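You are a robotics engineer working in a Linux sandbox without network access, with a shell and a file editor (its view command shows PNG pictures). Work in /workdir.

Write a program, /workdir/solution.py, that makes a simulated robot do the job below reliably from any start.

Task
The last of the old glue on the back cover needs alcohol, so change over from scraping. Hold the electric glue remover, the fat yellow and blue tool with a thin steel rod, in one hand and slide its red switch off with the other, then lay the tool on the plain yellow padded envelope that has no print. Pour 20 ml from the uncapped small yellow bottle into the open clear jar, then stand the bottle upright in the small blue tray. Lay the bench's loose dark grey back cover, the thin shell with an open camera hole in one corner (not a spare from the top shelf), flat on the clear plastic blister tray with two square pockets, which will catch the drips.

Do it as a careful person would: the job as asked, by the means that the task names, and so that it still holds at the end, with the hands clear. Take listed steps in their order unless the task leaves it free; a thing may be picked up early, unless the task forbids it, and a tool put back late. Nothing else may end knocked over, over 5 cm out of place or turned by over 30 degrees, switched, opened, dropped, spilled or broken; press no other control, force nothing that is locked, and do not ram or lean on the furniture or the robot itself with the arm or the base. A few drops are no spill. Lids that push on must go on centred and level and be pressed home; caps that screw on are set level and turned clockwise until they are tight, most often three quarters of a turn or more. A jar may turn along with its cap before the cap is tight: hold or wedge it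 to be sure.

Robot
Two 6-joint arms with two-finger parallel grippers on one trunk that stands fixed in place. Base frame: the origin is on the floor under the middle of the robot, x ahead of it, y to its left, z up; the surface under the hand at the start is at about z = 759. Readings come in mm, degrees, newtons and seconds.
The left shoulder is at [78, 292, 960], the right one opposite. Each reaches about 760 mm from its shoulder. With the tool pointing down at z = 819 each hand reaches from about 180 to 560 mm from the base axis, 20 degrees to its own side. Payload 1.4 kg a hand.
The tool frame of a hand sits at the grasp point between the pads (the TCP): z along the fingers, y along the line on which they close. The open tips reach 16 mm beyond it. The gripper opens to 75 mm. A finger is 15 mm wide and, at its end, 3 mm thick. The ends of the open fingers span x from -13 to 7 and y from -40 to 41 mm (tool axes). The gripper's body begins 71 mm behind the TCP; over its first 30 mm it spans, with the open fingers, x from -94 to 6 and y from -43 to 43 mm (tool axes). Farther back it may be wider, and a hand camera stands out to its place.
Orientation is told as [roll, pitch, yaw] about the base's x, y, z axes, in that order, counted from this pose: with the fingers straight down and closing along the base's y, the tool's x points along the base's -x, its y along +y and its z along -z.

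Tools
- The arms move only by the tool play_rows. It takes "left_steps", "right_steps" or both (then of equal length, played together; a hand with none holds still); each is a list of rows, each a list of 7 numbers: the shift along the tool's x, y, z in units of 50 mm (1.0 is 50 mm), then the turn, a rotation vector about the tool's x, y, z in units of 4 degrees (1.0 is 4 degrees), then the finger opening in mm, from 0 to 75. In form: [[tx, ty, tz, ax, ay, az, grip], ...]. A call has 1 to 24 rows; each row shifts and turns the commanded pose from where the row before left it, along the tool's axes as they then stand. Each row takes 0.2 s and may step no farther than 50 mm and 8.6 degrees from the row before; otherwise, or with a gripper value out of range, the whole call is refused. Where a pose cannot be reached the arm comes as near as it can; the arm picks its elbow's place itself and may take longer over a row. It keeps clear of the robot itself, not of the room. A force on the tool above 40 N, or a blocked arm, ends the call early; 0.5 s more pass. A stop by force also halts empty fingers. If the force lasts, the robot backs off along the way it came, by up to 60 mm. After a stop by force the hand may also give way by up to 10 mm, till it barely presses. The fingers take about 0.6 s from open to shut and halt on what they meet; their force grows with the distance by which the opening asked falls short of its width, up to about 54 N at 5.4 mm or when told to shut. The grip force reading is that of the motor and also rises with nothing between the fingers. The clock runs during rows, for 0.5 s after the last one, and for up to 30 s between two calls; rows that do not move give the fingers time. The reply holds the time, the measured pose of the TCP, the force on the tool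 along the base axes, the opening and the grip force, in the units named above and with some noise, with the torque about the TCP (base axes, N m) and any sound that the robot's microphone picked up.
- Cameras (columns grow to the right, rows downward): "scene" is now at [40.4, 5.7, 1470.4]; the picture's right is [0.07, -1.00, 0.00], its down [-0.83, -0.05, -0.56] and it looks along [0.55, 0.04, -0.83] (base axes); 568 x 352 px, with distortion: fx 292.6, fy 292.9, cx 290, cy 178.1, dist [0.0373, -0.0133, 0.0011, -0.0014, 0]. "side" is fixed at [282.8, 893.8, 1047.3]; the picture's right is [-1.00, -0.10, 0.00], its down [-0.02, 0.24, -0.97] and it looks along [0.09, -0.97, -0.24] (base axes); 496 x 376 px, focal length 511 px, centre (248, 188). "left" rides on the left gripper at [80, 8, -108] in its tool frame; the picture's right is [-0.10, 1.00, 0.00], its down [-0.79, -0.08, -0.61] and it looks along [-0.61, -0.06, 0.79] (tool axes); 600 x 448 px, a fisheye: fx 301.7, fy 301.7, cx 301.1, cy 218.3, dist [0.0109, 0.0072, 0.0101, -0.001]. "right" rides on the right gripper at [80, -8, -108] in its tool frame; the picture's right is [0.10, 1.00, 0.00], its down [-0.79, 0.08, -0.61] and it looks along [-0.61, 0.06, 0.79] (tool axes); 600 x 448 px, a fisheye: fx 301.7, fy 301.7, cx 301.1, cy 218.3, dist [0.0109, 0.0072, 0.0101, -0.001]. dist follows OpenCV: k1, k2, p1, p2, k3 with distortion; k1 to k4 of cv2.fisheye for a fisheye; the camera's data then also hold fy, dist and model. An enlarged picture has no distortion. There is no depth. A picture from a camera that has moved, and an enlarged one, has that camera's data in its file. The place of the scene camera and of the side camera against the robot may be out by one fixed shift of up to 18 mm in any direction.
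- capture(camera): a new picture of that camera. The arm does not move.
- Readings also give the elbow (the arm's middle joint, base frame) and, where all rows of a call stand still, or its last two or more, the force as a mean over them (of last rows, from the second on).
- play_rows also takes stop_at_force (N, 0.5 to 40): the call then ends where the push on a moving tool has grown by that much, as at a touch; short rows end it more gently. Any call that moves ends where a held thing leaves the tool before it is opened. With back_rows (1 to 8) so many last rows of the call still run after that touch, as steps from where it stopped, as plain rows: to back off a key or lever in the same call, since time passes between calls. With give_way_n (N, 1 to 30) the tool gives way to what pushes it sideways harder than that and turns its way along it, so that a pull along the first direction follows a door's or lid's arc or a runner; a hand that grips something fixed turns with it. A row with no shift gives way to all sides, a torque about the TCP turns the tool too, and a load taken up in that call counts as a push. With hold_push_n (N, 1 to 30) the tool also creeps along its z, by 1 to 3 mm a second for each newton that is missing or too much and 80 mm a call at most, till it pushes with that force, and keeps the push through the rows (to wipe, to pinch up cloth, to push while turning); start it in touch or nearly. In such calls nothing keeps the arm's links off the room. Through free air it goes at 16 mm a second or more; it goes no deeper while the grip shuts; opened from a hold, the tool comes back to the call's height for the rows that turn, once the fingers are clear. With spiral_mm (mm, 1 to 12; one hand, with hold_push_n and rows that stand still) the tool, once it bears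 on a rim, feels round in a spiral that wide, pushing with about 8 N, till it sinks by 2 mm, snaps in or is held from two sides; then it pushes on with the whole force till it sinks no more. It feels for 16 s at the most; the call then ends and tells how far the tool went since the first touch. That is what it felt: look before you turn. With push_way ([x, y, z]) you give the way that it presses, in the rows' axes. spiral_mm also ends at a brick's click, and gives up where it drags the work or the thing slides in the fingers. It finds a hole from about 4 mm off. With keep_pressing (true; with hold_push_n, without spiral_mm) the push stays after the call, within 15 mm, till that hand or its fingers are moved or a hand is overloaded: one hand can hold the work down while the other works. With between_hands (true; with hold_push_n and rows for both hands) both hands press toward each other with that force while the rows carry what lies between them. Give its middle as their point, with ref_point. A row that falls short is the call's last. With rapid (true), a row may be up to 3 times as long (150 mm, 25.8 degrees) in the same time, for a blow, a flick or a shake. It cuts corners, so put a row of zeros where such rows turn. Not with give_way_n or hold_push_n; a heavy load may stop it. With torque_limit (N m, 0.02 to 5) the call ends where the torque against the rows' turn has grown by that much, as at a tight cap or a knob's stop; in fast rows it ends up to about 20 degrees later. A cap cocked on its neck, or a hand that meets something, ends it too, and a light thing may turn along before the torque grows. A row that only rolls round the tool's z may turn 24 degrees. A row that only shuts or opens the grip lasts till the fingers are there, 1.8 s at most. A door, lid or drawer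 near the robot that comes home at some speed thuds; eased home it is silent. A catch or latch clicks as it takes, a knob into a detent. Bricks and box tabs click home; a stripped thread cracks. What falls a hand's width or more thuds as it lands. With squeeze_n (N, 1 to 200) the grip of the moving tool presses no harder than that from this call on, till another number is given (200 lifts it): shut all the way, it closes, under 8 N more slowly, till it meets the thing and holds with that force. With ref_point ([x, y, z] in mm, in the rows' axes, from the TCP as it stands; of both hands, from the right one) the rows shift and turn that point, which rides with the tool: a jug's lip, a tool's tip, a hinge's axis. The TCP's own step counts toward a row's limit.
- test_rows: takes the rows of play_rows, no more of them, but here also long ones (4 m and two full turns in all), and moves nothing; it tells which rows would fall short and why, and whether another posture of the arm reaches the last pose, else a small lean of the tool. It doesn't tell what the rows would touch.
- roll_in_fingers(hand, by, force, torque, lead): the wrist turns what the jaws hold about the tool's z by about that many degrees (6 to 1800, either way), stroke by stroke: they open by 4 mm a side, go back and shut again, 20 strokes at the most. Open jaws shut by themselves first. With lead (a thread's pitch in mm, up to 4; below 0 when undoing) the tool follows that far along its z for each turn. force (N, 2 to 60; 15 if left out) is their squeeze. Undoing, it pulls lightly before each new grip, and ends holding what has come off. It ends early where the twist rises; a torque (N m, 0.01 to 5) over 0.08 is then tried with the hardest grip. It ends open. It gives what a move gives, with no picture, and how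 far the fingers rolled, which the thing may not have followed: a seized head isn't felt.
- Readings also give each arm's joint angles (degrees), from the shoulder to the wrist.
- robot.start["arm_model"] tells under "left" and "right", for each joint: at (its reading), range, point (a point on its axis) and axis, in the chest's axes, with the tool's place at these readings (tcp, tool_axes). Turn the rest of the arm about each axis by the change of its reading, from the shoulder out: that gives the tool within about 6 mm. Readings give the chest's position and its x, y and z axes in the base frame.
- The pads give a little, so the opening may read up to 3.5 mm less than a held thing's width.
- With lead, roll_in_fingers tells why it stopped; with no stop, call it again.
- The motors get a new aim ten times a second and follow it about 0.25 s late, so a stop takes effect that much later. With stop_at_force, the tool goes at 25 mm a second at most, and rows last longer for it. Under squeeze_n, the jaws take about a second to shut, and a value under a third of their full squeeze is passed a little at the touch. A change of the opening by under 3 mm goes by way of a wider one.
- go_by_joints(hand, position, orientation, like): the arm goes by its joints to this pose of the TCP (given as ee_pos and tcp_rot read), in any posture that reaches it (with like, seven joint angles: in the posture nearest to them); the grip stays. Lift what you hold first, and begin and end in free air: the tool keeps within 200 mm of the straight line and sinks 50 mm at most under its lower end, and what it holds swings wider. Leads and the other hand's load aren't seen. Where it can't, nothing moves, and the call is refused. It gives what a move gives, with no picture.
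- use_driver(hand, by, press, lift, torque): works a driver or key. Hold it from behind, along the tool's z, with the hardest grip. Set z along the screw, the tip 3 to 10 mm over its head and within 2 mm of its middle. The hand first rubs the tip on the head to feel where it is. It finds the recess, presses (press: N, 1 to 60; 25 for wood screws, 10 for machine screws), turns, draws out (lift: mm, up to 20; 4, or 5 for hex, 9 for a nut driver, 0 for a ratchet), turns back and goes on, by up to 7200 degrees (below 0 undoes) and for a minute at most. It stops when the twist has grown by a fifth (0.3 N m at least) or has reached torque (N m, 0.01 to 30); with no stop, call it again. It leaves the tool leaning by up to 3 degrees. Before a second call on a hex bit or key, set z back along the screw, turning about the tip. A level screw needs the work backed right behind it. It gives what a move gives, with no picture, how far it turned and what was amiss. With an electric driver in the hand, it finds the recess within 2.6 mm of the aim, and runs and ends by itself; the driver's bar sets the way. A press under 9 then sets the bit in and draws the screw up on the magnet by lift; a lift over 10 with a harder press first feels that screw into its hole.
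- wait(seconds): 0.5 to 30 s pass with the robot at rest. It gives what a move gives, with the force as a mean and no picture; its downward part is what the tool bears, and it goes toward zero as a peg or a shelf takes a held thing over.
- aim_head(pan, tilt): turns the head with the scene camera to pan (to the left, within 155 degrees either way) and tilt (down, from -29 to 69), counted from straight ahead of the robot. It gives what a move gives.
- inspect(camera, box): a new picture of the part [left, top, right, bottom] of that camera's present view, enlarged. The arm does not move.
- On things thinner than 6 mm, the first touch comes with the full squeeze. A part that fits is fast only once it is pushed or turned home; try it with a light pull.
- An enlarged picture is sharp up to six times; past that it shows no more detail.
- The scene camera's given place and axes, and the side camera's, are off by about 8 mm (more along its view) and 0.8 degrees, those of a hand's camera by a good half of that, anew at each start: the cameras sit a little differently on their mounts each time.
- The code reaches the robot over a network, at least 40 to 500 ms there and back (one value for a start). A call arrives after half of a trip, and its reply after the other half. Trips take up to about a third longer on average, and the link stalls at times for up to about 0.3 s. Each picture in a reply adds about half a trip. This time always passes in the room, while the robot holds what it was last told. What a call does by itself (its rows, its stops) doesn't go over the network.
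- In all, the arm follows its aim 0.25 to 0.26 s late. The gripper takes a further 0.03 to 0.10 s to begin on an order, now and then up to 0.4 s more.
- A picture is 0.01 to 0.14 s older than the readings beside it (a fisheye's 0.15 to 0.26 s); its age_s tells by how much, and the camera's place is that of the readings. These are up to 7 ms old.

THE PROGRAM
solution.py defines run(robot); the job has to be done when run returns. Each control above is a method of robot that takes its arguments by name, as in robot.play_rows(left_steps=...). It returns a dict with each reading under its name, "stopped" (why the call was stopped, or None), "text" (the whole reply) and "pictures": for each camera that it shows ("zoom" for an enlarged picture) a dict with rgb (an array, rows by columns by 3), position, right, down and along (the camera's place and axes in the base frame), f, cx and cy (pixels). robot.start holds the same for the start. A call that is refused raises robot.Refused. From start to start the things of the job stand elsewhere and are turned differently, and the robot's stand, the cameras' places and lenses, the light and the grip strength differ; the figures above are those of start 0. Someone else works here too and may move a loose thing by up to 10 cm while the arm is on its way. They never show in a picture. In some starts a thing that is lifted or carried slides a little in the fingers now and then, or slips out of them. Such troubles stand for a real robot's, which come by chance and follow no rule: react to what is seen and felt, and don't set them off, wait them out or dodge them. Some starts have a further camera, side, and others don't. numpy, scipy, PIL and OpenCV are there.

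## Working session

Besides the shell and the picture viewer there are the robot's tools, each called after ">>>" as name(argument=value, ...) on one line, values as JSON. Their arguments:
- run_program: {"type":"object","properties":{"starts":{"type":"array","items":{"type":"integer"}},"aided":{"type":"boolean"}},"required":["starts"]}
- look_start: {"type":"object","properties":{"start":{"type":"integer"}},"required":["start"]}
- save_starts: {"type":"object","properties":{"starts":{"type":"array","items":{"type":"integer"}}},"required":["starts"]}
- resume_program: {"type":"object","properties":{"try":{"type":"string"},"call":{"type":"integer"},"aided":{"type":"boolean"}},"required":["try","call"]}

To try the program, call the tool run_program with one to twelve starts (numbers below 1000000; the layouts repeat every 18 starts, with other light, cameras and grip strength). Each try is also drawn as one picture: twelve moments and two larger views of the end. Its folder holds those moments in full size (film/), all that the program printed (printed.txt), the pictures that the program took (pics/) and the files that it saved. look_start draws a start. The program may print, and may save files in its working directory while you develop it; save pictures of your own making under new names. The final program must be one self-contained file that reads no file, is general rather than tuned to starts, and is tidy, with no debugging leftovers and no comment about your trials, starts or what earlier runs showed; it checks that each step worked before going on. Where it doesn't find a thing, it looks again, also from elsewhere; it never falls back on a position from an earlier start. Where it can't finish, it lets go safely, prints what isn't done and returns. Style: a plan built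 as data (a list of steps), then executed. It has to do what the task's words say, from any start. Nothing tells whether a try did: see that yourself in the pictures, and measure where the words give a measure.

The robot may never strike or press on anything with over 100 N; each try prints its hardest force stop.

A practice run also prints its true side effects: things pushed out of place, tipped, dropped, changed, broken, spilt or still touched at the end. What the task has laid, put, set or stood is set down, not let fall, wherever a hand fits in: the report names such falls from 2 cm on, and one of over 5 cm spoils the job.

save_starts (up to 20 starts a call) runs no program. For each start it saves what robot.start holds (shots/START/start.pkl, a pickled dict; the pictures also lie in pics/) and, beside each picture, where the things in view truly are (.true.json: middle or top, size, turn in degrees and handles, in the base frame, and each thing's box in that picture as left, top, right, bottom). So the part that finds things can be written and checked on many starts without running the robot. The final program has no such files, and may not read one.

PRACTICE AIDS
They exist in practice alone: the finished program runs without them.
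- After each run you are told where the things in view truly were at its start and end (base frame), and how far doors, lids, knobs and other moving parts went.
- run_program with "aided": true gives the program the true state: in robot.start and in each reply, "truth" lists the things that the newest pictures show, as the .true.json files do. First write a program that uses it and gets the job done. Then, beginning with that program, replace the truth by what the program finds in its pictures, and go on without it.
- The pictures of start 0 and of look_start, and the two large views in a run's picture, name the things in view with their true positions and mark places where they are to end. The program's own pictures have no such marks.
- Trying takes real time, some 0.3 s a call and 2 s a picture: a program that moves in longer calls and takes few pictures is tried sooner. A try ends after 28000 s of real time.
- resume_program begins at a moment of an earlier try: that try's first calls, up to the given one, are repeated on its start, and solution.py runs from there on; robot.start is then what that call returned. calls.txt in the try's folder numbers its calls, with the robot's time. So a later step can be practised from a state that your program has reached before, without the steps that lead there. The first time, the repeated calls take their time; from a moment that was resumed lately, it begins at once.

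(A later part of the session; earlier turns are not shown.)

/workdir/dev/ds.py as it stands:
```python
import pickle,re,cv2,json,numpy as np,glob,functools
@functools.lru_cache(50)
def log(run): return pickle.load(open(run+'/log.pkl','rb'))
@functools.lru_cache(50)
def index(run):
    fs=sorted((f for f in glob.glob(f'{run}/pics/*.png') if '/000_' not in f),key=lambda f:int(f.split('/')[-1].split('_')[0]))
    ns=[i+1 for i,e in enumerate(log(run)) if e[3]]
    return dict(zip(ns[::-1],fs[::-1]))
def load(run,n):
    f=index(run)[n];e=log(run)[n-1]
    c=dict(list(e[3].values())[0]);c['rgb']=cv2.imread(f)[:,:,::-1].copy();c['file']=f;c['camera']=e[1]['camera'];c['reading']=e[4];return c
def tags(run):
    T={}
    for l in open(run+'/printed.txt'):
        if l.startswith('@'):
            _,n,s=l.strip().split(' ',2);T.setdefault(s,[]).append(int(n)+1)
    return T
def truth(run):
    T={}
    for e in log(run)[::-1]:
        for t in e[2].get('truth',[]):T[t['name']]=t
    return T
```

```bash
cd /workdir/dev; sed -n 270,540p e_job.py; cat f_plan.py
```

```text
class Job(Bench):
    def __init__(self, robot):
        super().__init__(robot)
        self.first_volume = None        # in the jar before any pouring

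    def stances(self, name):
        """The poses that the thing may be taken to have: a round one has many."""
        return [self.things[name] @ pose for pose in (ROUND[:1] if SHAPES[name].turns else ROUND)]

    def like(self, name, expected):
        """The thing's pose; if it is round, turned as expected."""
        return self.things[name] if SHAPES[name].turns else put(expected, place(self.things[name]))

    def best_grip(self, name, target):
        """The arm and grip with which the thing can best be both taken and brought where it is needed."""
        uses = [[[shift(z=up) @ pose for up in (0, 60)] for pose in poses]
                for poses in (self.stances(name), [self.things[target] @ rest for rest in SUPPORTS[target].rests])]
        if name == "bottle":
            uses.append([[self.things["jar"] @ pouring(*pour, tilt) for tilt in POUR_TILTS] for pour in POURS])
        options = [(arm, grip) for grip in HANDLING[name].grips for arm in self.arms]
        ease = [min(self.ease(arm, np.array(ways) @ grip, name).max() for ways in uses) - index / 100
                for index, (arm, grip) in enumerate(options)]
        return options[int(np.argmax(ease))]

    def take(self, name, target):
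        """Pick the thing up so that it can later be set down on the target."""
        self.need(name, target, *["jar"] * (name == "bottle"))
        handling = HANDLING[name]
        for _ in range(6):
            arm, grip = self.best_grip(name, target)
            self.park(self.other(arm))
            arm.opening, stances = handling.opening, self.stances(name)
            expected = stances[self.choose(arm, [stance @ grip for stance in stances], name)]
            self.look(arm, name, expected @ grip)
            found = inv(expected) @ self.like(name, expected)
            if self.shapes[name] is not SHAPES[name]:
                self.roll_back(arm, grip)
            elif norm(place(found)) < 45 and abs(heading(found)) < 20:
                break
        else:
            raise Trouble(f"the {name} does not lie ready to be taken")
        for up, reach in ((70, 25), (handling.near, 12)):
            arm.settle(shift(z=up) @ self.like(name, expected) @ grip, 2.5, 25)
            if not self.spot(arm, name, reach, 10):
                raise Trouble(f"the {name} is no longer where it was seen")
        stance = self.like(name, expected)
        arm.settle(shift(z=handling.near - 6) @ stance @ grip)
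        if name == "cover":
            arm.lower(stance @ grip)
        elif not arm.settle(stance @ grip, 1.5, 8):
            arm.move(shift(z=70) @ arm.aim)
            raise Trouble(f"the fingers did not get round the {name}")
        self.held, self.hand, self.seat = name, arm, inv(arm.pose) @ stance
        self.fallen.discard(name)
        arm.grip(0)
        for up, step in ((25, 6), (50, 15)):
            arm.move(shift(z=up) @ arm.aim, step)
            self.check_hold()

    def roll_back(self, arm, grip):
        """Nudge the glue remover, which lies on its side, with the shut fingers so that its switch comes up."""
        def tip(y, z):
            return self.things["tool"] @ put(grip, (-20, y, z)) @ shift(z=-16)
        arm.settle(tip(0, 80), 3, 25)
        self.spot(arm, "tool", 20, 10)
        way = np.sign(next(roll for roll, shape in TOOL_SHAPES.items() if shape is self.shapes["tool"]))
        arm.grip(0)
        for y, z in ((-31, 50), (-31, 22), (4, 22), (-6, 70)):
            arm.settle(tip(way * y, z), 2, 6)
        self.things["tool"] = self.things["tool"] @ shift(y=20 * way)

    def lay(self, name, target):
        """Set the held thing down on the target, let go, and see that it lies there."""
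        self.need(target)
        arm, support = self.hand, SUPPORTS[target]

        def goal(index=None):
            goals = [self.things[target] @ rest @ inv(self.seat) for rest in support.rests]
            return goals[self.choose(arm, goals, target) if index is None else index]
        self.look(arm, target, goal())
        self.check_hold()
        index = self.choose(arm, [goal(index) for index in range(len(support.rests))], target)
        self.travel(arm, shift(z=55) @ goal(index))
        arm.settle(shift(z=34) @ goal(index), 3)
        self.check_hold()
        self.spot(arm, target, 15, 10)
        arm.settle(shift(z=26) @ goal(index))
        if not -DEEPEST < arm.lower(goal(index)) < support.leeway[2]:
            arm.move(shift(z=60) @ arm.aim)
            raise Trouble(f"the {name} did not come to rest on the {target}")
        self.let_go()
        if not self.spot(arm, name, 25, 20):
            self.look(arm, name, shift(z=-60) @ arm.aim)
        self.spot(arm, target, 110, under=name)
        if (abs(place(inv(self.things[target]) @ self.things[name])[:2]) > support.leeway[:2]).any():
            raise Trouble(f"the {name} does not lie well on the {target}")

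    def let_go(self):
        arm, name = self.hand, self.held
        self.things[name] = upright(arm.pose @ self.seat)
        self.held = self.hand = None
        arm.grip(min(arm.width + 8, 75))
        arm.grip(HANDLING[name].opening)
        arm.move(shift(z=30) @ arm.aim, 8)
        arm.move(shift(z=55) @ arm.aim)

    def meeting(self, holder, pusher):
        """Where to hold the glue remover, and the pusher's pose in its frame with the tip at the switch."""
        lean = np.clip(85 - np.degrees(np.arccos(-self.seat[2, 2])), 45, 62)
        pushes = [shift(*SWITCH_FRONT) @ turn(y=lean) @ downward(yaw) @ shift(3, 0, -16) for yaw in (90, -90)]
        options = [(shift(x, y, z) @ turn(z=yaw), push) for z in (910, 940) for x in (400, 360, 440)
                   for y in (0, 60, -60) for yaw in range(-120, 121, 15) for push in pushes]
        holding = self.ease(holder, [[spot @ inv(self.seat)] for spot, _ in options])
        pushing = self.ease(pusher, [[spot @ shift(x, 0, z) @ push for x, z in ((-15, 0), (60, 60))]
                                     for spot, push in options])
        return options[np.minimum(holding, pushing).argmax()]

    def see_switch(self, pusher, tool, reach):
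        """The held glue remover's pose as the pusher sees it, and how far its switch has been slid back."""
        shape = SHAPES["tool"]
        view = self.view(pusher, carry(tool, shape.points), reach)
        tool, merit = shape.find(view, tool, reach, 15)
        slot = np.arange(-16, 8, 0.2)
        points = np.stack([np.c_[slot, np.full((len(slot), 2), (y, 27.5))] for y in (-1.5, 0, 1.5)])
        red = slot[view.sample(tint(view.rgb, "red"), view.pixels(carry(tool, points))).mean(0) > 0.5]
        if merit < 0.5 or len(red) < 15:
            raise Trouble("the switch is not to be seen")
        return tool, -4.0 - red.min()

    def switch_off(self):
        """Slide the held glue remover's switch back with the shut fingers of the other hand."""
        holder, pusher = self.hand, self.other(self.hand)
        spot, push = self.meeting(holder, pusher)
        self.travel(holder, spot @ inv(self.seat))
        self.check_hold()
        holder.settle(spot @ inv(self.seat), 3)
        pusher.opening, tool = 0.0, holder.pose @ self.seat
        self.travel(pusher, tool @ shift(70, 0, 70) @ push)
        try:
            for effort in (1.0, 1.4, 1.8, 2.2, None):
                for x, z, reach in ((40, 40, 40), (20, 20, 15)):
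                    pusher.settle(tool @ shift(x, 0, z) @ push, 2.5)
                    tool, slid = self.see_switch(pusher, tool, reach)
                if slid > SWITCH_TRAVEL - 1.5:
                    return
                if effort:
                    self.stroke(pusher, tool, push, effort)
            raise Trouble("the switch stays on")
        finally:
            pusher.move(tool @ shift(80, 0, 70) @ push)
            pusher.opening = 75.0
            self.park(pusher)

    @staticmethod
    def stroke(pusher, tool, push, effort):
        """Set the fingertip down before the switch, draw it backward over the casing, and lift it off."""
        back, aside, start = -tool[:3, 0], tool[:3, 1], tool @ shift(x=7) @ push
        pusher.settle(shift(z=14) @ start)
        pusher.lower(start, 3 * effort)
        for _ in range(int((7 + SWITCH_TRAVEL + 12 * effort) / 4)):
            astray = (place(start) - place(pusher.pose)) @ aside
            pusher.move(shift(*4 * back + 0.7 * astray * aside) @ pusher.aim, 2)
        pusher.move(shift(*-16 * effort * back + [0, 0, 16]) @ pusher.aim, 8)

    def pour_places(self, arm, watcher):
        """The best way to tilt the bottle, and the best pose for the other hand to watch the jar from."""
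        jar, eye = self.things["jar"], self.cameras[watcher].seat
        ways = np.array([[jar @ pouring(*pour, tilt) @ inv(self.seat) for tilt in POUR_TILTS] for pour in POURS])
        clear = self.gaps("jar", arm.spheres(ways.reshape(-1, 4, 4), self.load(arm))).reshape(len(ways), -1).min(1)
        merits = np.minimum(self.ease(arm, ways, "jar"), clear / 14) + 0.6 * self.cameras[arm].share_seen(
            ways[:, 2], self.outline("jar"), self.blockers(arm))
        options = []
        for far in (330, 400, 470):
            posts = np.array([jar @ shift(z=30) @ downward(yaw, lean) @ shift(*-place(eye @ shift(z=far)))
                              for lean in (24, 16) for yaw in range(0, 360, 15)])
            posts = posts[np.argsort(-watcher.slack(posts))[:16]]
            sight = np.array([(*place(eye @ shift(z=depth)), 8) for depth in np.arange(150, far - 45, 20)])
            centres, radii = watcher.spheres(posts, sight)
            ease = np.minimum(watcher.slack(posts) / 8, self.room((centres, radii), "jar") / 20).clip(max=1)
            for index in np.argsort(-merits)[:12]:
                apart = gaps_between((centres, radii), arm.spheres(ways[index], self.load(arm)))
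                scores = merits[index] + np.minimum(ease, apart / 50) - far / 2000 - 0.1 * (posts[:, 2, 2] < -0.94)
                options.append((scores.max(), POURS[index], posts[scores.argmax()]))
        return max(options, key=lambda item: item[0])[1:]

    def watch(self, watcher, post):
        """Bring the free hand's camera to the post and set a gauge up on the jar."""
        for up in (0, 25, -20):
            self.travel(watcher, shift(z=up) @ post)
            view = self.view(watcher, self.outline("jar"), 60)
            jar, merit = self.shapes["jar"].find(view, self.things["jar"], 60, depths=np.linspace(-0.16, 0.16, 5))
            if merit > 0.6:
                return Gauge(self.cameras[watcher], jar)
        raise Trouble("the jar is not to be seen from the side")

    def pour(self, amount):
        """Pour so many ml from the held bottle into the jar, while the other hand's camera watches the level."""
        self.need("jar")
        arm, watcher = self.hand, self.other(self.hand)

        def goal(tilt):
            return self.things["jar"] @ pouring(*way, tilt) @ inv(self.seat)
        way, post = self.pour_places(arm, watcher)
        self.look(arm, "jar", shift(z=-60) @ goal(0))
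        self.check_hold()
        way, post = self.pour_places(arm, watcher)
        self.travel(arm, shift(z=25) @ goal(25))
        try:
            gauge = self.watch(watcher, post)
            self.check_hold()
            self.meter(gauge, goal, amount)
        finally:
            self.park(watcher)

    def meter(self, gauge, goal, amount):
        """Tilt the bottle little by little until the amount is in the jar; goal gives the hand's pose for a tilt."""
        arm, tilt, marks = self.hand, 25.0, []

        def tilt_by(angle, step):
            nonlocal tilt
            stops = tilt + np.linspace(0, angle, int(abs(angle) / step) + 2)[1:]
            path, tilt = [goal(stop) @ inv(goal(tilt)) @ arm.aim for stop in stops], tilt + angle
            return arm.follow(path)

        def measure():
            """How much is still to be poured, and how fast it flows."""
            marks.append((self.link.reading["t"], tilt, gauge.read()))
            self.shapes["jar"] = jar_shape(ring(JAR_RADIUS, gauge.level))
            self.first_volume = self.first_volume or marks[0][2]
            (then, _, before), (now, _, volume) = marks[-2:][0], marks[-1]
            return amount + self.first_volume - volume, (volume - before) / max(now - then, 1)

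        def advance(left):
            """Tilt on; as long as nothing flows, in wider steps and with the lip brought over the jar afresh."""
            nonlocal tilt
            if any(at > tilt - 11 and volume < marks[-1][2] - 1 for _, at, volume in marks):
                return tilt_by(np.clip(left / 7, 0.5, 1.5), 2)
            if not (self.spot(arm, "jar", 15, least=0.6) or tilt > 60 or self.spot(arm, "jar", 60)):
                raise Trouble("the jar is not to be seen under the bottle")
            tilt += np.interp(tilt, (45, 70), (10, np.clip(left / 7, 0.7, 2.5)))
            arm.settle(goal(tilt), 2.5, 8, 3)
            self.check_hold()
            return True

        try:
            left, rate = measure()
            for _ in range(4):
                while left > 1.2 * rate:
                    if rate > left / 12 + 0.1:
                        self.link.call("wait", seconds=0.5)
                    elif tilt > 115 or not advance(left):
                        raise Trouble(f"only {amount - left:.0f} ml could be poured")
                    left, rate = measure()
                tilt_by(-14, 6)
                self.link.call("wait", seconds=2)
                left, rate = measure()[0], 0.0
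                if left < 1.2:
                    break
                tilt_by(11, 3)
        finally:
            if self.held:
                tilt_by(-tilt, 7)
        if abs(left) > 4:
            print(f"Not done exactly: {amount - left:.0f} ml were poured instead of {amount}")

    def clear_away(self):
        """Set down what is still held on a free spot, and take the hands out of the way."""
        if self.held:
            arm, name = self.hand, self.held
            self.park(self.other(arm))
            poses = [put(self.things[name], [*place(self.things[name])[:2], TABLE]) @ pose for pose in ROUND]
            goals = [pose @ inv(self.seat) for pose in (poses[:1] if SHAPES[name].turns else poses)]
            goal = goals[self.ease(arm, [[goal] for goal in goals]).argmax()]
            self.travel(arm, shift(z=50) @ goal)
            arm.lower(shift(z=-15) @ goal)
            self.let_go()
        self.park(*self.arms)


# ---------------------------------------------------------------- the plan

Step = namedtuple("Step", "text holding action arguments")
TOOL, BOTTLE, COVER = ("tool", "envelope"), ("bottle", "tray"), ("cover", "blister")    # a thing and where it goes
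PLAN = [
    Step("find the things", None, Job.prepare, ()),
    Step("slide the glue remover's switch off", TOOL, Job.switch_off, ()),
    Step("lay the glue remover on the envelope", TOOL, Job.lay, TOOL),
    Step("pour 20 ml into the jar", BOTTLE, Job.pour, (20,)),
    Step("stand the bottle in the blue tray", BOTTLE, Job.lay, BOTTLE),
    Step("lay the back cover on the blister tray", COVER, Job.lay, COVER),
    Step("take the hands clear", None, Job.clear_away, ()),
]
ATTEMPTS = 5


def carry_out(job, step):
    """Do the step, first picking up what it needs in the hand; returns None, or why it could not be done."""
    for _ in range(ATTEMPTS):
        try:
            if step.holding and job.held != step.holding[0]:
                if job.held:
                    job.clear_away()
                job.take(*step.holding)
            return step.action(job, *step.arguments)
        except Trouble as trouble:
            reason = str(trouble)
    return reason


def run(robot):
    job = Job(robot)
    for step in PLAN:
        reason = carry_out(job, step)
        if reason:
            print(f"Not done: {step.text} ({reason})")
```

```bash
cd /workdir/dev; cat dbg.py sm.py vt.py mk.sh mont.py; ls ../runs
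```

```text
import pickle, time, traceback, inspect as _i
np.set_printoptions(suppress=True,precision=1,linewidth=200)
LOG=[];TRUTH={};_F=open('log.txt','w');VIEWS=[];_T0=time.time()
def log(*a): print(len(LOG),*a,file=_F,flush=True)
_call=Link.call
def _logged(self,control,**a):
    r=_call(self,control,**a)
    LOG.append((control,a,{k:v for k,v in r.items() if k!='pictures'},{c:{k:v for k,v in p.items() if k!='rgb'} for c,p in r.get('pictures',{}).items()},dict((k,v) for k,v in self.reading.items() if k not in('pictures','truth','text','arm_model'))))
    extra=[l for l in r['text'].split('\n') if l.split(':')[0] not in r or l.startswith('sound')] if control=='play_rows' else []
    if r['stopped'] or extra: log('  #',control,r['stopped'],extra)
    return r
Link.call=_logged
_follow=Arm.follow
def _f(a,path,opening=None,**o):
    ok=_follow(a,path,opening,**o);r=a.link.reading
    log('   mv',a.name[0],[f.function for f in _i.stack(0)[1:4] if f.function not in('move','w')][0],len(path),'at',place(a.pose),'lag',place(a.pose)-place(a.aim),turning(a.pose@inv(a.aim)),'F',r[a.name+'_contact_force'],'w',a.width,r[a.name+'_finger_force'],'t',r['t'])
    return ok
Arm.follow=_f
def _name(s): return next((k for k,v in [*SHAPES.items(),*(('tool%d'%r,t) for r,t in TOOL_SHAPES.items())] if v is s),'jar' if s.height==64 else 'fingers')
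_merit=Shape.merit;_find=Shape.find;_in=[0]
def _save(s,view,P,m,guess=None):
    n=_name(s);im=np.ascontiguousarray((view.rgb[:,:,::-1]*255*(.6+.4*view.clear[...,None])).astype(np.uint8))
    for u in view.pixels(s.dots(P,view)[:,:3]): cv2.circle(im,tuple(int(x*8) for x in np.clip(u,-1e3,1e4)),7,(0,255,0),-1,cv2.LINE_AA,3)
    cv2.putText(im,'%s %.2f'%(n,m),(5,40),0,.7,(0,255,255),2);cv2.imwrite('v%03d_%s.jpg'%(len(LOG),n),im,[1,80])
    who=[f.function for f in _i.stack(0)[2:9] if f.function not in('match','<genexpr>','w')]
    VIEWS.append(dict(n=len(LOG),name=n,pose=view.pose,focal=view.focal,centre=view.centre,P=P,m=m,guess=guess,who=who,gain=getattr(view,'gain',None),clear=cv2.imencode('.png',(view.clear*255).astype(np.uint8))[1]))
    log('see',n,who[0],'%.2f'%m,place(P),'tilt',P[:2,2]*57.3,'yaw %.1f'%heading(P),'' if guess is None else ('d',np.round(place(P)-place(guess),1).tolist()))
def _m(s,view,P):
    m=_merit(s,view,P)
    if not _in[0]:_save(s,view,P,m)
    return m
def _fd(s,view,guess,*a,**k):
    _in[0]=1;P,m=_find(s,view,guess,*a,**k);_in[0]=0;_save(s,view,P,m,guess);return P,m
Shape.merit=_m;Shape.find=_fd
_view=Camera.view
def _v(c,*p):
    v=_view(c,*p);v.gain=c.gain;return v
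Camera.view=_v
def _wrap(n):
    f=getattr(Job,n)
    def w(j,*a,**k):
        log('>>',n,[x if isinstance(x,(str,int,list)) else getattr(x,'name','') for x in a],'cpu %.0f wall %.0f'%(time.process_time(),time.time()-_T0))
        try: r=f(j,*a,**k)
        except Exception as e:
            log('!!',n,repr(e))
            if n in('take','lay','switch_off','pour'):print(len(LOG),n,e)
            raise
        if n=='check_hold' and j.held:G=inv(j.seat);log('   grip',place(G),'z',G[:3,2]*57.3,'y',G[:3,1]*57.3)
        return r
    setattr(Job,n,w)
for _n in('take','lay','switch_off','pour','survey','check_hold','look','park','meter','sweep','roll_back','clear_away','prepare'):_wrap(_n)
PLAN=[s._replace(action=getattr(Job,s.action.__name__)) for s in PLAN]
_ss=Job.see_switch
def _s2(j,*a):
    t,s=_ss(j,*a);log('switch %.1f'%s);return t,s
Job.see_switch=_s2
_low=Arm.lower
def _l2(a,*p):
    h=_low(a,*p);log('lowered %.1f'%h);return h
Arm.lower=_l2
_track=Gauge.track;_read=Gauge.read;_J=[]
def _tr(g,v):
    g.v=v;g.P=_track(g,v);return g.P
def _rd(g):
    j=_J[0]
    try:r=_read(g)
    except Trouble:log('gauge failed');raise
    v=g.v;VIEWS.append(dict(n=len(LOG),name='gauge',pose=v.pose,focal=v.focal,centre=v.centre,P=g.jar,m=g.level,gain=v.gain,clear=cv2.imencode('.png',(v.clear*255).astype(np.uint8))[1]))
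    B=j.hand.pose@j.seat;j.last=r-(j.first_volume or r);log('gauge %.2f level %.2f sharp %.2f/%.2f'%(j.last,g.level,g.shape.sharpness(v,g.jar),g.sharpness),'tilt %.1f'%np.degrees(np.arccos(B[2,2])),'t',j.link.reading['t']);return r
Gauge.track=_tr;Gauge.read=_rd
_init=Job.__init__
def _i2(j,r):_J.append(j);_init(j,r)
Job.__init__=_i2
_run=run
def run(robot):
    try:_run(robot)
    except Exception: print(traceback.format_exc()[-900:])
    finally:
        print('ml %.1f'%getattr(_J[0],'last',-1),'calls',len(LOG));log('end cpu %.0f wall %.0f'%(time.process_time(),time.time()-_T0));pickle.dump(LOG,open('log.pkl','wb'));pickle.dump(VIEWS,open('views.pkl','wb'))
import sys,re,glob
for run in sorted(sum((glob.glob('/workdir/runs/'+a+'*') for a in sys.argv[1:]),[])):
    out=[];last=None;prev=None
    for l in open(run+'/log.txt'):
        w=l.split()
        if w[1]=='see' and w[3]!='prepare':
            z=re.search(r'\[(.*?)\]',l).group(1).split()[2]
            item=(w[0],w[2][:3],w[3][:2],w[4][1:] if w[4][0]=='0' else '1',z)
            key=item[1]+':'+item[2] if w[3]!='survey' else 'S'
            if prev and prev[0]==w[0] and key==last and key!='S':
                if item[3]<=prev[3]:continue
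                out.pop();last=None if False else last
            t=item[3]+('@%.0f'%(float(z)-759) if w[3] in('spot','watch') and w[2]!='jar' else '')
            if key!=last:out.append(' '+key)
            out.append(t);last=key;prev=item
        elif w[1] in('lowered','switch'):out.append(' <%s %s>'%(w[1][:3],w[2]));last=None
        elif w[1]=='>>' and w[2] in('take','lay','switch_off','pour','roll_back','sweep'):out.append('\n  '+w[0]+' '+w[2].upper());last=None
        elif w[1] in('#','!!'):out.append(' !!'+' '.join(w[2:])[:50]);last=None
        elif w[1]=='gauge' and w[2]!='failed' and float(w[2])>1:out.append((' g' if last!='g' else ' ')+'%.0f'%float(w[2]));last='g'
    print(run.split('/')[-1],''.join(out))
import sys;sys.path.insert(0,'/workdir/dev')
from ds import *;from mont import mont
import time
for f in('a_geom','b_arm','c_vision','d_shapes'): exec(open(f'/workdir/dev/{f}.py').read())
np.set_printoptions(suppress=True,precision=2,linewidth=200)
NAMES=dict(envelope='wide padded envelope',cover='phone back cover',blister='two-pocket blister tray',tray='screw tray',jar='alcohol jar',bottle='yellow needle bottle',tool='electric glue remover')
RUNS=[f'/workdir/runs/005_start{i}' for i in range(6)]
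def campose(c):
    P=np.eye(4);u,_,v=np.linalg.svd(np.array([c['right'],c['down'],c['along']]).T);P[:3,:3]=u@v;P[:3,3]=c['position'];return P
def grey(rgb):
    p=rgb.reshape(-1,3)[::7]/255.;s=1-p.min(1)/(p.max(1)+1e-3);return np.median(p[(s<.3)&(p.max(1)>.25)&(p.max(1)<.7)],0)
def handpose(c,name):
    r=c['reading'];roll,pitch,yaw=r[name+'_tcp_rot'];return shift(*r[name+'_ee_pos'])@turn(z=yaw)@turn(y=pitch)@turn(x=roll)@DOWN
def view(run,n,hide=True):
    c=load(run,n);g=grey(load(run,tags(run)['fingers '+c['camera']][0])['rgb'])
    v=View(c['rgb']/255.*g.mean()/g,campose(c),c['f'],np.array([c['cx'],c['cy']])-.5);v.hand=handpose(c,c['camera']);v.width=c['reading'][c['camera']+'_gripper_width']
    if hide:
        S=hand_spheres(v.width,1)[:4*len(FINGER),:3]
        for s in(-1,1): v.hide(carry(v.hand,S[S[:,1]*s>0]))
    return v
def tpose(run,k):
    t=truth(run)[NAMES[k]];return shift(*t['centre'][:2],TABLE+(k=='tool'))@turn(z=t['yaw'])
def draw(v,S,P,col=(0,255,0)):
    im=np.ascontiguousarray((v.rgb[:,:,::-1]*255*(.6+.4*v.clear[...,None])).astype(np.uint8))
    for u in v.pixels(S.dots(P,v)[:,:3]): cv2.circle(im,tuple(int(x*8) for x in np.clip(u,-1e3,1e4)),7,col,-1,cv2.LINE_AA,3)
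    return im
def rect(v,P,z,hx,hy,k=4):
    g=np.dstack(np.meshgrid(np.arange(-hx,hx,1/k),-np.arange(-hy,hy,1/k)));g=np.dstack([g,np.full(g.shape[:2],z)])
    return v.sample(v.rgb,v.pixels(carry(P,g)))
def grid(im,hx,hy,k=4,st=10):
    im=np.ascontiguousarray((np.clip(im,0,1)[:,:,::-1]*255).astype(np.uint8));o=im.copy()
    for x in range(-(hx//st)*st,hx,st): cv2.line(o,(int((x+hx)*k),0),(int((x+hx)*k),9999),(0,255,0) if x else (0,0,255),1)
    for y in range(-(hy//st)*st,hy,st): cv2.line(o,(0,int((hy-y)*k)),(9999,int((hy-y)*k)),(0,255,0) if y else (0,0,255),1)
    return cv2.addWeighted(im,.75,o,.25,0)
import pickle,functools
@functools.lru_cache(50)
def views(run): return pickle.load(open(run+'/views.pkl','rb'))
def reload(run,V,limit=None):
    rgb=load(run,V['n'])['rgb']/255.*V['gain'];cl=cv2.imdecode(V['clear'],0).astype(np.float32)/255
    k=cl.shape[1]/rgb.shape[1];f=V['focal']/k;c=(V['centre']+.5)/k-.5
    k=1 if limit is None else min(1,limit/(f/(inv(V['pose'])@V['P'])[2,3]))
    if k<1: rgb=cv2.resize(rgb,None,fx=k,fy=k,interpolation=cv2.INTER_AREA)
    v=View(rgb,V['pose'],f*k,(c+.5)*k-.5);v.clear=cv2.resize(cl,rgb.shape[1::-1],interpolation=cv2.INTER_NEAREST);return v
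def sharp(S,v,P):
    s,at,_,_=v.profiles(S.dots(P,v),np.zeros(1));return s.mean()/max(.3,v.sample(v.clear,at).mean())
def optimise(make,p,steps,data,rounds=3,first=1.5):
    """coordinate descent on edge residuals, jointly with the poses"""
    keys=list(steps);Ps=[P for v,P in data]
    for it in range(rounds):
        S=make(p);Ps=[S.fit(v,P,first=first if it==0 else .8) for (v,_),P in zip(data,Ps)]
        def sc(q):
            S=make(q);return np.mean([sharp(S,v,P) for (v,_),P in zip(data,Ps)])
        for k in keys:
            c=[p[k]+steps[k]*i/(1+it) for i in range(-4,5)];p[k]=c[np.argmax([sc({**p,k:x}) for x in c])]
        print('%.3f'%sc(p),' '.join('%s=%.2f'%kv for kv in p.items()))
    return p,Ps
cd /workdir/dev; cat a_geom.py b_arm.py c_vision.py d_shapes.py e_job.py ${1:-f_plan.py} ${2-dbg.py} > ../solution.py; python -m pyflakes ../solution.py 2>/dev/null | grep -v redefinition; python -c "import ast;ast.parse(open('../solution.py').read())"
import cv2,numpy as np,sys
def mont(files,out,cols=3,w=600):
    ims=[]
    for f in files:
        i=cv2.imread(f) if isinstance(f,str) else f
        i=cv2.resize(i,(w,int(i.shape[0]*w/i.shape[1])),interpolation=cv2.INTER_AREA if w<i.shape[1] else cv2.INTER_CUBIC)
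        if isinstance(f,str): cv2.putText(i,'/'.join(f.split('/')[-3::2]),(5,15),0,0.5,(0,255,255),1)
        ims.append(i)
    h=max(i.shape[0] for i in ims)
    ims=[cv2.copyMakeBorder(i,0,h-i.shape[0],0,0,0) for i in ims]
    while len(ims)%cols: ims.append(np.zeros_like(ims[0]))
    cv2.imwrite(out,np.vstack([np.hstack(ims[i:i+cols]) for i in range(0,len(ims),cols)]))
if __name__=='__main__': mont(sys.argv[4:],sys.argv[1],int(sys.argv[2]),int(sys.argv[3]))
002_start5
003_start5
004_start5
005_start0
005_start1
005_start2
005_start3
005_start4
005_start5
006_start2
007_start2
007_start3
007_start7
008_start14
008_start2
008_start6
008_start7
008_start8
008_start9
```

```bash
cd /workdir/dev; python sm.py 008_start6 008_start9 008_start14; cat sim.py
```

```text
008_start14  S.971.901.94.91.70.81
  13 TAKE too:sp.98@4.99@4.99@3 too:ch.73.75
  35 SWITCH_OFF too:ch.89 too:se.68 <swi -0.4> too:se.53 <swi -0.8> <low -1.6> too:se.58 <swi 0.0> too:se.57 <swi 0.2> <low -0.9> too:se.65 <swi 5.0> too:se.61 <swi 6.0>
  96 LAY env:sp.92@-9 too:ch.81.76 env:sp.95@-21 <low 19.1> !!lay Trouble('the tool did not come to rest on the 
  109 LAY env:sp.90@-1 too:ch.79.76 env:sp.95@-9 <low 10.1> too:sp.99@8 env:sp.96@-9
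  128 TAKE bot:sp.97@-3.87@-3.84@-2 bot:ch.75.76
  147 POUR jar:sp.93 bot:ch.75 jar:wa.35.44.33 !!pour Trouble('the jar is not to be seen from the s
  158 POUR jar:sp.89 bot:ch.75 jar:wa.09.09.09 !!pour Trouble('the jar is not to be seen from the s
  170 POUR jar:sp.68 bot:ch.76 jar:wa.23.27.23 !!pour Trouble('the jar is not to be seen from the s
  182 POUR jar:sp.88 bot:ch.75 jar:wa.32.30.33 !!pour Trouble('the jar is not to be seen from the s
  193 POUR jar:sp.86 bot:ch.74 jar:wa.35.33.33 !!pour Trouble('the jar is not to be seen from the s
  204 LAY tra:sp1@-2 bot:ch.75.75 tra:sp.89@-12 <low -5.2> bot:sp.83@-2 tra:sp.98@-2
  233 TAKE cov:sp1@61@51@5 <low 1.0> cov:ch.991
  255 LAY bli:sp.70@-18 cov:ch.97.99 bli:sp.37@-24 <low 24.3> !!lay Trouble('the cover did not come to rest on the
  272 LAY bli:sp.93@-30 cov:ch.97.96 bli:sp.34@-22 <low 27.5> !!lay Trouble('the cover did not come to rest on the
  294 LAY bli:sp.67@-10 cov:ch.95 !!lay Trouble('there is no clear way within reach')
  297 LAY !!lay Trouble('there is no clear way within reach')
  297 LAY !!lay Trouble('there is no clear way within reach') !!play_rows stopped in row 5 (right hand): the arm w <low 72.8>
008_start6  S.941.941.94.91.69.79
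  13 TAKE too:sp.98@10.99@10.97@7 too:ch.71.68
  33 SWITCH_OFF too:ch.85 too:se.67 <swi 0.4> too:se.57 <swi 0.0> <low -12.9> too:se.70 <swi 0.2> too:se.60 <swi 0.0> <low -13.2> too:se.69 <swi 0.2> too:se.64 <swi 0.0> <low -13.6> too:se.69 <swi 5.4> too:se.65 <swi 5.6>
  140 LAY env:sp.92@-6 too:ch.79.70 env:sp.95@-5 <low 9.6> too:sp.99@12 env:sp.94@-12
  160 TAKE bot:sp.97@-5.92@-7.85@-7 bot:ch.77.77
  179 POUR jar:sp.92 bot:ch.77 jar:wa.97 bot:ch.78 jar:sp.98 bot:ch.78 jar:sp.96 bot:ch.77 jar:sp.94 bot:ch.76 jar:sp.94 bot:ch.76 jar:sp.94 bot:ch.76 jar:sp.96 bot:ch.75 jar:sp.96 bot:ch.77 jar:sp.96 bot:ch.78 jar:sp.97 bot:ch.78 jar:sp.96 bot:ch.77 jar:sp.97 bot:ch.76 g5 8 11 12 12 12 13 16 15 16 18 17 17 19 19
  268 LAY tra:sp1@-3 bot:ch.76.75 tra:sp.88@-4 <low -14.5> bot:sp.83@-4 tra:sp1@-4
  300 TAKE cov:sp1@111@9.98@9 <low -10.4> cov:ch.92.94
  329 LAY bli:sp.78@14 cov:ch.94.93 bli:sp.22@7 <low -6.6> cov:sp.98@17 bli:sp.76@15
008_start9  S.861.921.97.95.69.88
  13 TAKE too:sp.98@-1.99@7.96@-1 too:ch.72.72
  40 SWITCH_OFF too:ch.63 too:se.77 <swi -0.6> too:se.76 <swi -0.6> <low -3.0> too:se.74 <swi 0.0> too:se.73 <swi -0.2> <low -1.8> too:se.75 <swi 0.2> too:se.75 <swi 0.0> <low -4.7> too:se.76 <swi 0.4> too:se.74 <swi 0.0> <low -2.4> too:se.75 <swi 5.8> too:se.75 <swi 5.6>
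  170 LAY env:sp.87@-10 too:ch.75.66 env:sp.90@-5 <low 0.4> too:sp.98@1 env:sp.91@-13
  193 TAKE bot:sp1@-141@-12.84@-12 bot:ch.77.77
  216 POUR jar:sp.97 bot:ch.76 jar:wa.88 bot:ch.76 jar:sp.98 bot:ch.76 jar:sp.95 bot:ch.76 jar:sp.93 bot:ch.77 jar:sp.90 bot:ch.76 jar:sp.89 bot:ch.79 jar:sp.92 bot:ch.77 jar:sp.91 bot:ch.78 jar:sp.91 bot:ch.77 jar:sp.92 bot:ch.77 jar:sp.94 bot:ch.79 jar:sp.93 bot:ch.73 jar:sp.88 bot:ch.72 g4 7 9 10 10 12 14 16 17 16 16 17 18 18 18 18 18 18 18 19 19 19 19 19 19 21 21
  334 LAY tra:sp.98@-14 bot:ch.78.75 tra:sp.90@-9 <low 6.8> bot:sp.81@-4 tra:sp.99@-5
  355 TAKE cov:sp1@-11@-11@-1 <low 1.3> cov:ch11
  382 LAY bli:sp.61@-11.61@2.44@-8.09@14 !!look Trouble('the blister is not where it was seen !!lay Trouble('the blister is not where it was seen'
  389 LAY S.90 bli:sp.51@-2.19@-2.43@-10.09@15 !!look Trouble('the blister is not where it was seen !!lay Trouble('the blister is not where it was seen'
  403 LAY S.91 bli:sp.50@1.17@-1.00@6.15@13 !!look Trouble('the blister is not where it was seen !!lay Trouble('the blister is not where it was seen'
  417 LAY S.91 bli:sp.49@-1.17@-1.44@-10.12@14 !!look Trouble('the blister is not where it was seen !!lay Trouble('the blister is not where it was seen'
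  431 LAY S.91 bli:sp.50@0.17@-1.43@-11.09@14 !!look Trouble('the blister is not where it was seen !!lay Trouble('the blister is not where it was seen' <low 13.4>
"""kinematic dry run with perfect perception: python sim.py [jitter seed]"""
import sys,pickle,json,glob,inspect as _i
from vt import *
exec(open('e_job.py').read()+open('f_plan.py').read())
class R:
    class Refused(Exception):pass
    def wait(s,seconds): s.t+=seconds;return dict(t=s.t)
def job(s):
    r=R();r.t=0;r.start=pickle.load(open(f'../shots/{s}/start.pkl','rb'));j=Job(r);T={}
    for f in glob.glob(f'../shots/{s}/pics/*.true.json'):
        for t in json.load(open(f))['things']:T[t['name']]=t
    for k,n in NAMES.items():
        if n in T:j.things[k]=shift(*T[n]['centre'][:2],TABLE)@turn(z=T[n]['yaw'])
    j.things['cap']=shift(-83,271)@j.things['tool'];j.all=T
    for a in j.arms:a.true=a.aim
    return j
_pose=Arm.pose.fget
Arm.pose=property(lambda a:getattr(a,'true',None) if hasattr(a,'true') else _pose(a))
Arm.width=property(lambda a:HANDLING[J.held].width if J.hand is a else a.opening)
def note(k,v,who):
    if k not in W or v<W[k][0]:W[k]=(v,who)
def follow(a,path,opening=None,**o):
    if opening is not None:a.opening=float(opening)
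    path=[p for b,c in zip([a.aim,*path],path) for p in straight(b,c,15,4)];P=np.array(path)
    st=[f.function for f in _i.stack(0)[1:8]];step=next((f for f in st if f in('take','lay','switch_off','pour','prepare','clear_away')),'?')
    who=step+':'+str(J.held)+':'+'/'.join(f for f in st[:st.index(step)] if f not in('move',))[:22] if step!='?' else '?'
    o=a.opening;a.opening=max(a.width,0) if J.hand is a else o;S=a.spheres(P,J.load(a));a.opening=o
    b=J.other(a);note('slack',a.slack(P).min(),who);W['rows']=(W.get('rows',(0,))[0]+len(P),'')
    if 'stroke' not in st and not(step=='switch_off' and 'settle' in st):note('arms',gaps_between(S,b.spheres(b.pose[None],J.load(b))).min(),who)
    for n in OBSTACLES:
        if n!=J.held and n in J.things and not(n==CUR[0] and ('settle' in st or 'let_go' in st or 'grip' in st)) and not(n=='tray' and CUR[0]=='bottle' and step=='lay'):note('room',J.gaps(n,S).min(),who+'>'+n)
    if 'travel' in st:note('low',(S[0][...,2]-S[1]).min()-TABLE,who)
    if J.held=='bottle' and J.hand is a and 'meter' not in st:note('tilt',-np.degrees(np.arccos((P@J.seat)[:,2,2].min().clip(max=1))),who)
    a.aim=a.true=path[-1]
    if 'meter' in st: J.link.reading['t']+=2;J.vol=max(getattr(J,'vol',0),2.2*(np.degrees(np.arccos((a.true@J.seat)[2,2].clip(max=1)))-78))
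    return True
Arm.follow=follow
def lower(a,g,press=4):a.move(g);return 0
Arm.lower=lower
Job.prepare=lambda j:j.park(*j.arms);PLAN[0]=PLAN[0]._replace(action=lambda j:prepare(j))
def prepare(j):j.park(*j.arms)
def spot(j,arm,name,*a,**k):
    s=j.cameras[arm].share_seen(arm.pose[None],j.outline(name),j.blockers(arm))[0];f=_i.stack(0)[1].function
    if f in('look','meter','take'):note('seen',100*s,f+':'+name)
    return True
Job.spot=spot;Job.check_hold=lambda j:None
def see(j,p,t,r):j.n=getattr(j,'n',0)+1;return t,6*(j.n>2)
Job.see_switch=see
class G:
    level=26.5
    def read(s):J.link.reading['t']+=.5;return 60+getattr(J,'vol',0)
def watch(j,w,post):
    j.travel(w,post);W['post']=(norm(place(post@j.cameras[w].seat)-place(j.things['jar'])),'slack%.0f'%w.slack(post[None])[0]);return G()
Job.watch=watch
_take=Job.take
def take(j,n,t):CUR[0]=n;_take(j,n,t);W['hands']=(0,W.get('hands',(0,''))[1]+j.hand.name[0])
Job.take=take
if __name__=='__main__':
  jit=float(sys.argv[1]) if len(sys.argv)>1 else 0;rng=np.random.default_rng(int(sys.argv[2]) if len(sys.argv)>2 else 0)
  for s in (map(int,sys.argv[3:]) if len(sys.argv)>3 else range(18)):
    J=job(s);W={};CUR=[None];t0=time.time()
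    if len(J.things)<8:print(s,'missing',set(SHAPES)-set(J.things));continue
    for n in J.things:J.things[n]=shift(*rng.normal(size=2)*jit)@J.things[n]
    for step in PLAN:
        r=carry_out(J,step)
        if r:print('  NOT',step.text,r)
    ok=dict(slack=4,arms=30,room=18,low=25,tilt=-45,seen=55)
    print(s,'%.0fs'%(time.time()-t0),' '.join('%s=%.0f%s'%(k,v[0],'(%s)'%v[1] if v[0]<ok.get(k,999) and v[1] else '') for k,v in W.items() if k!='rows'))
```

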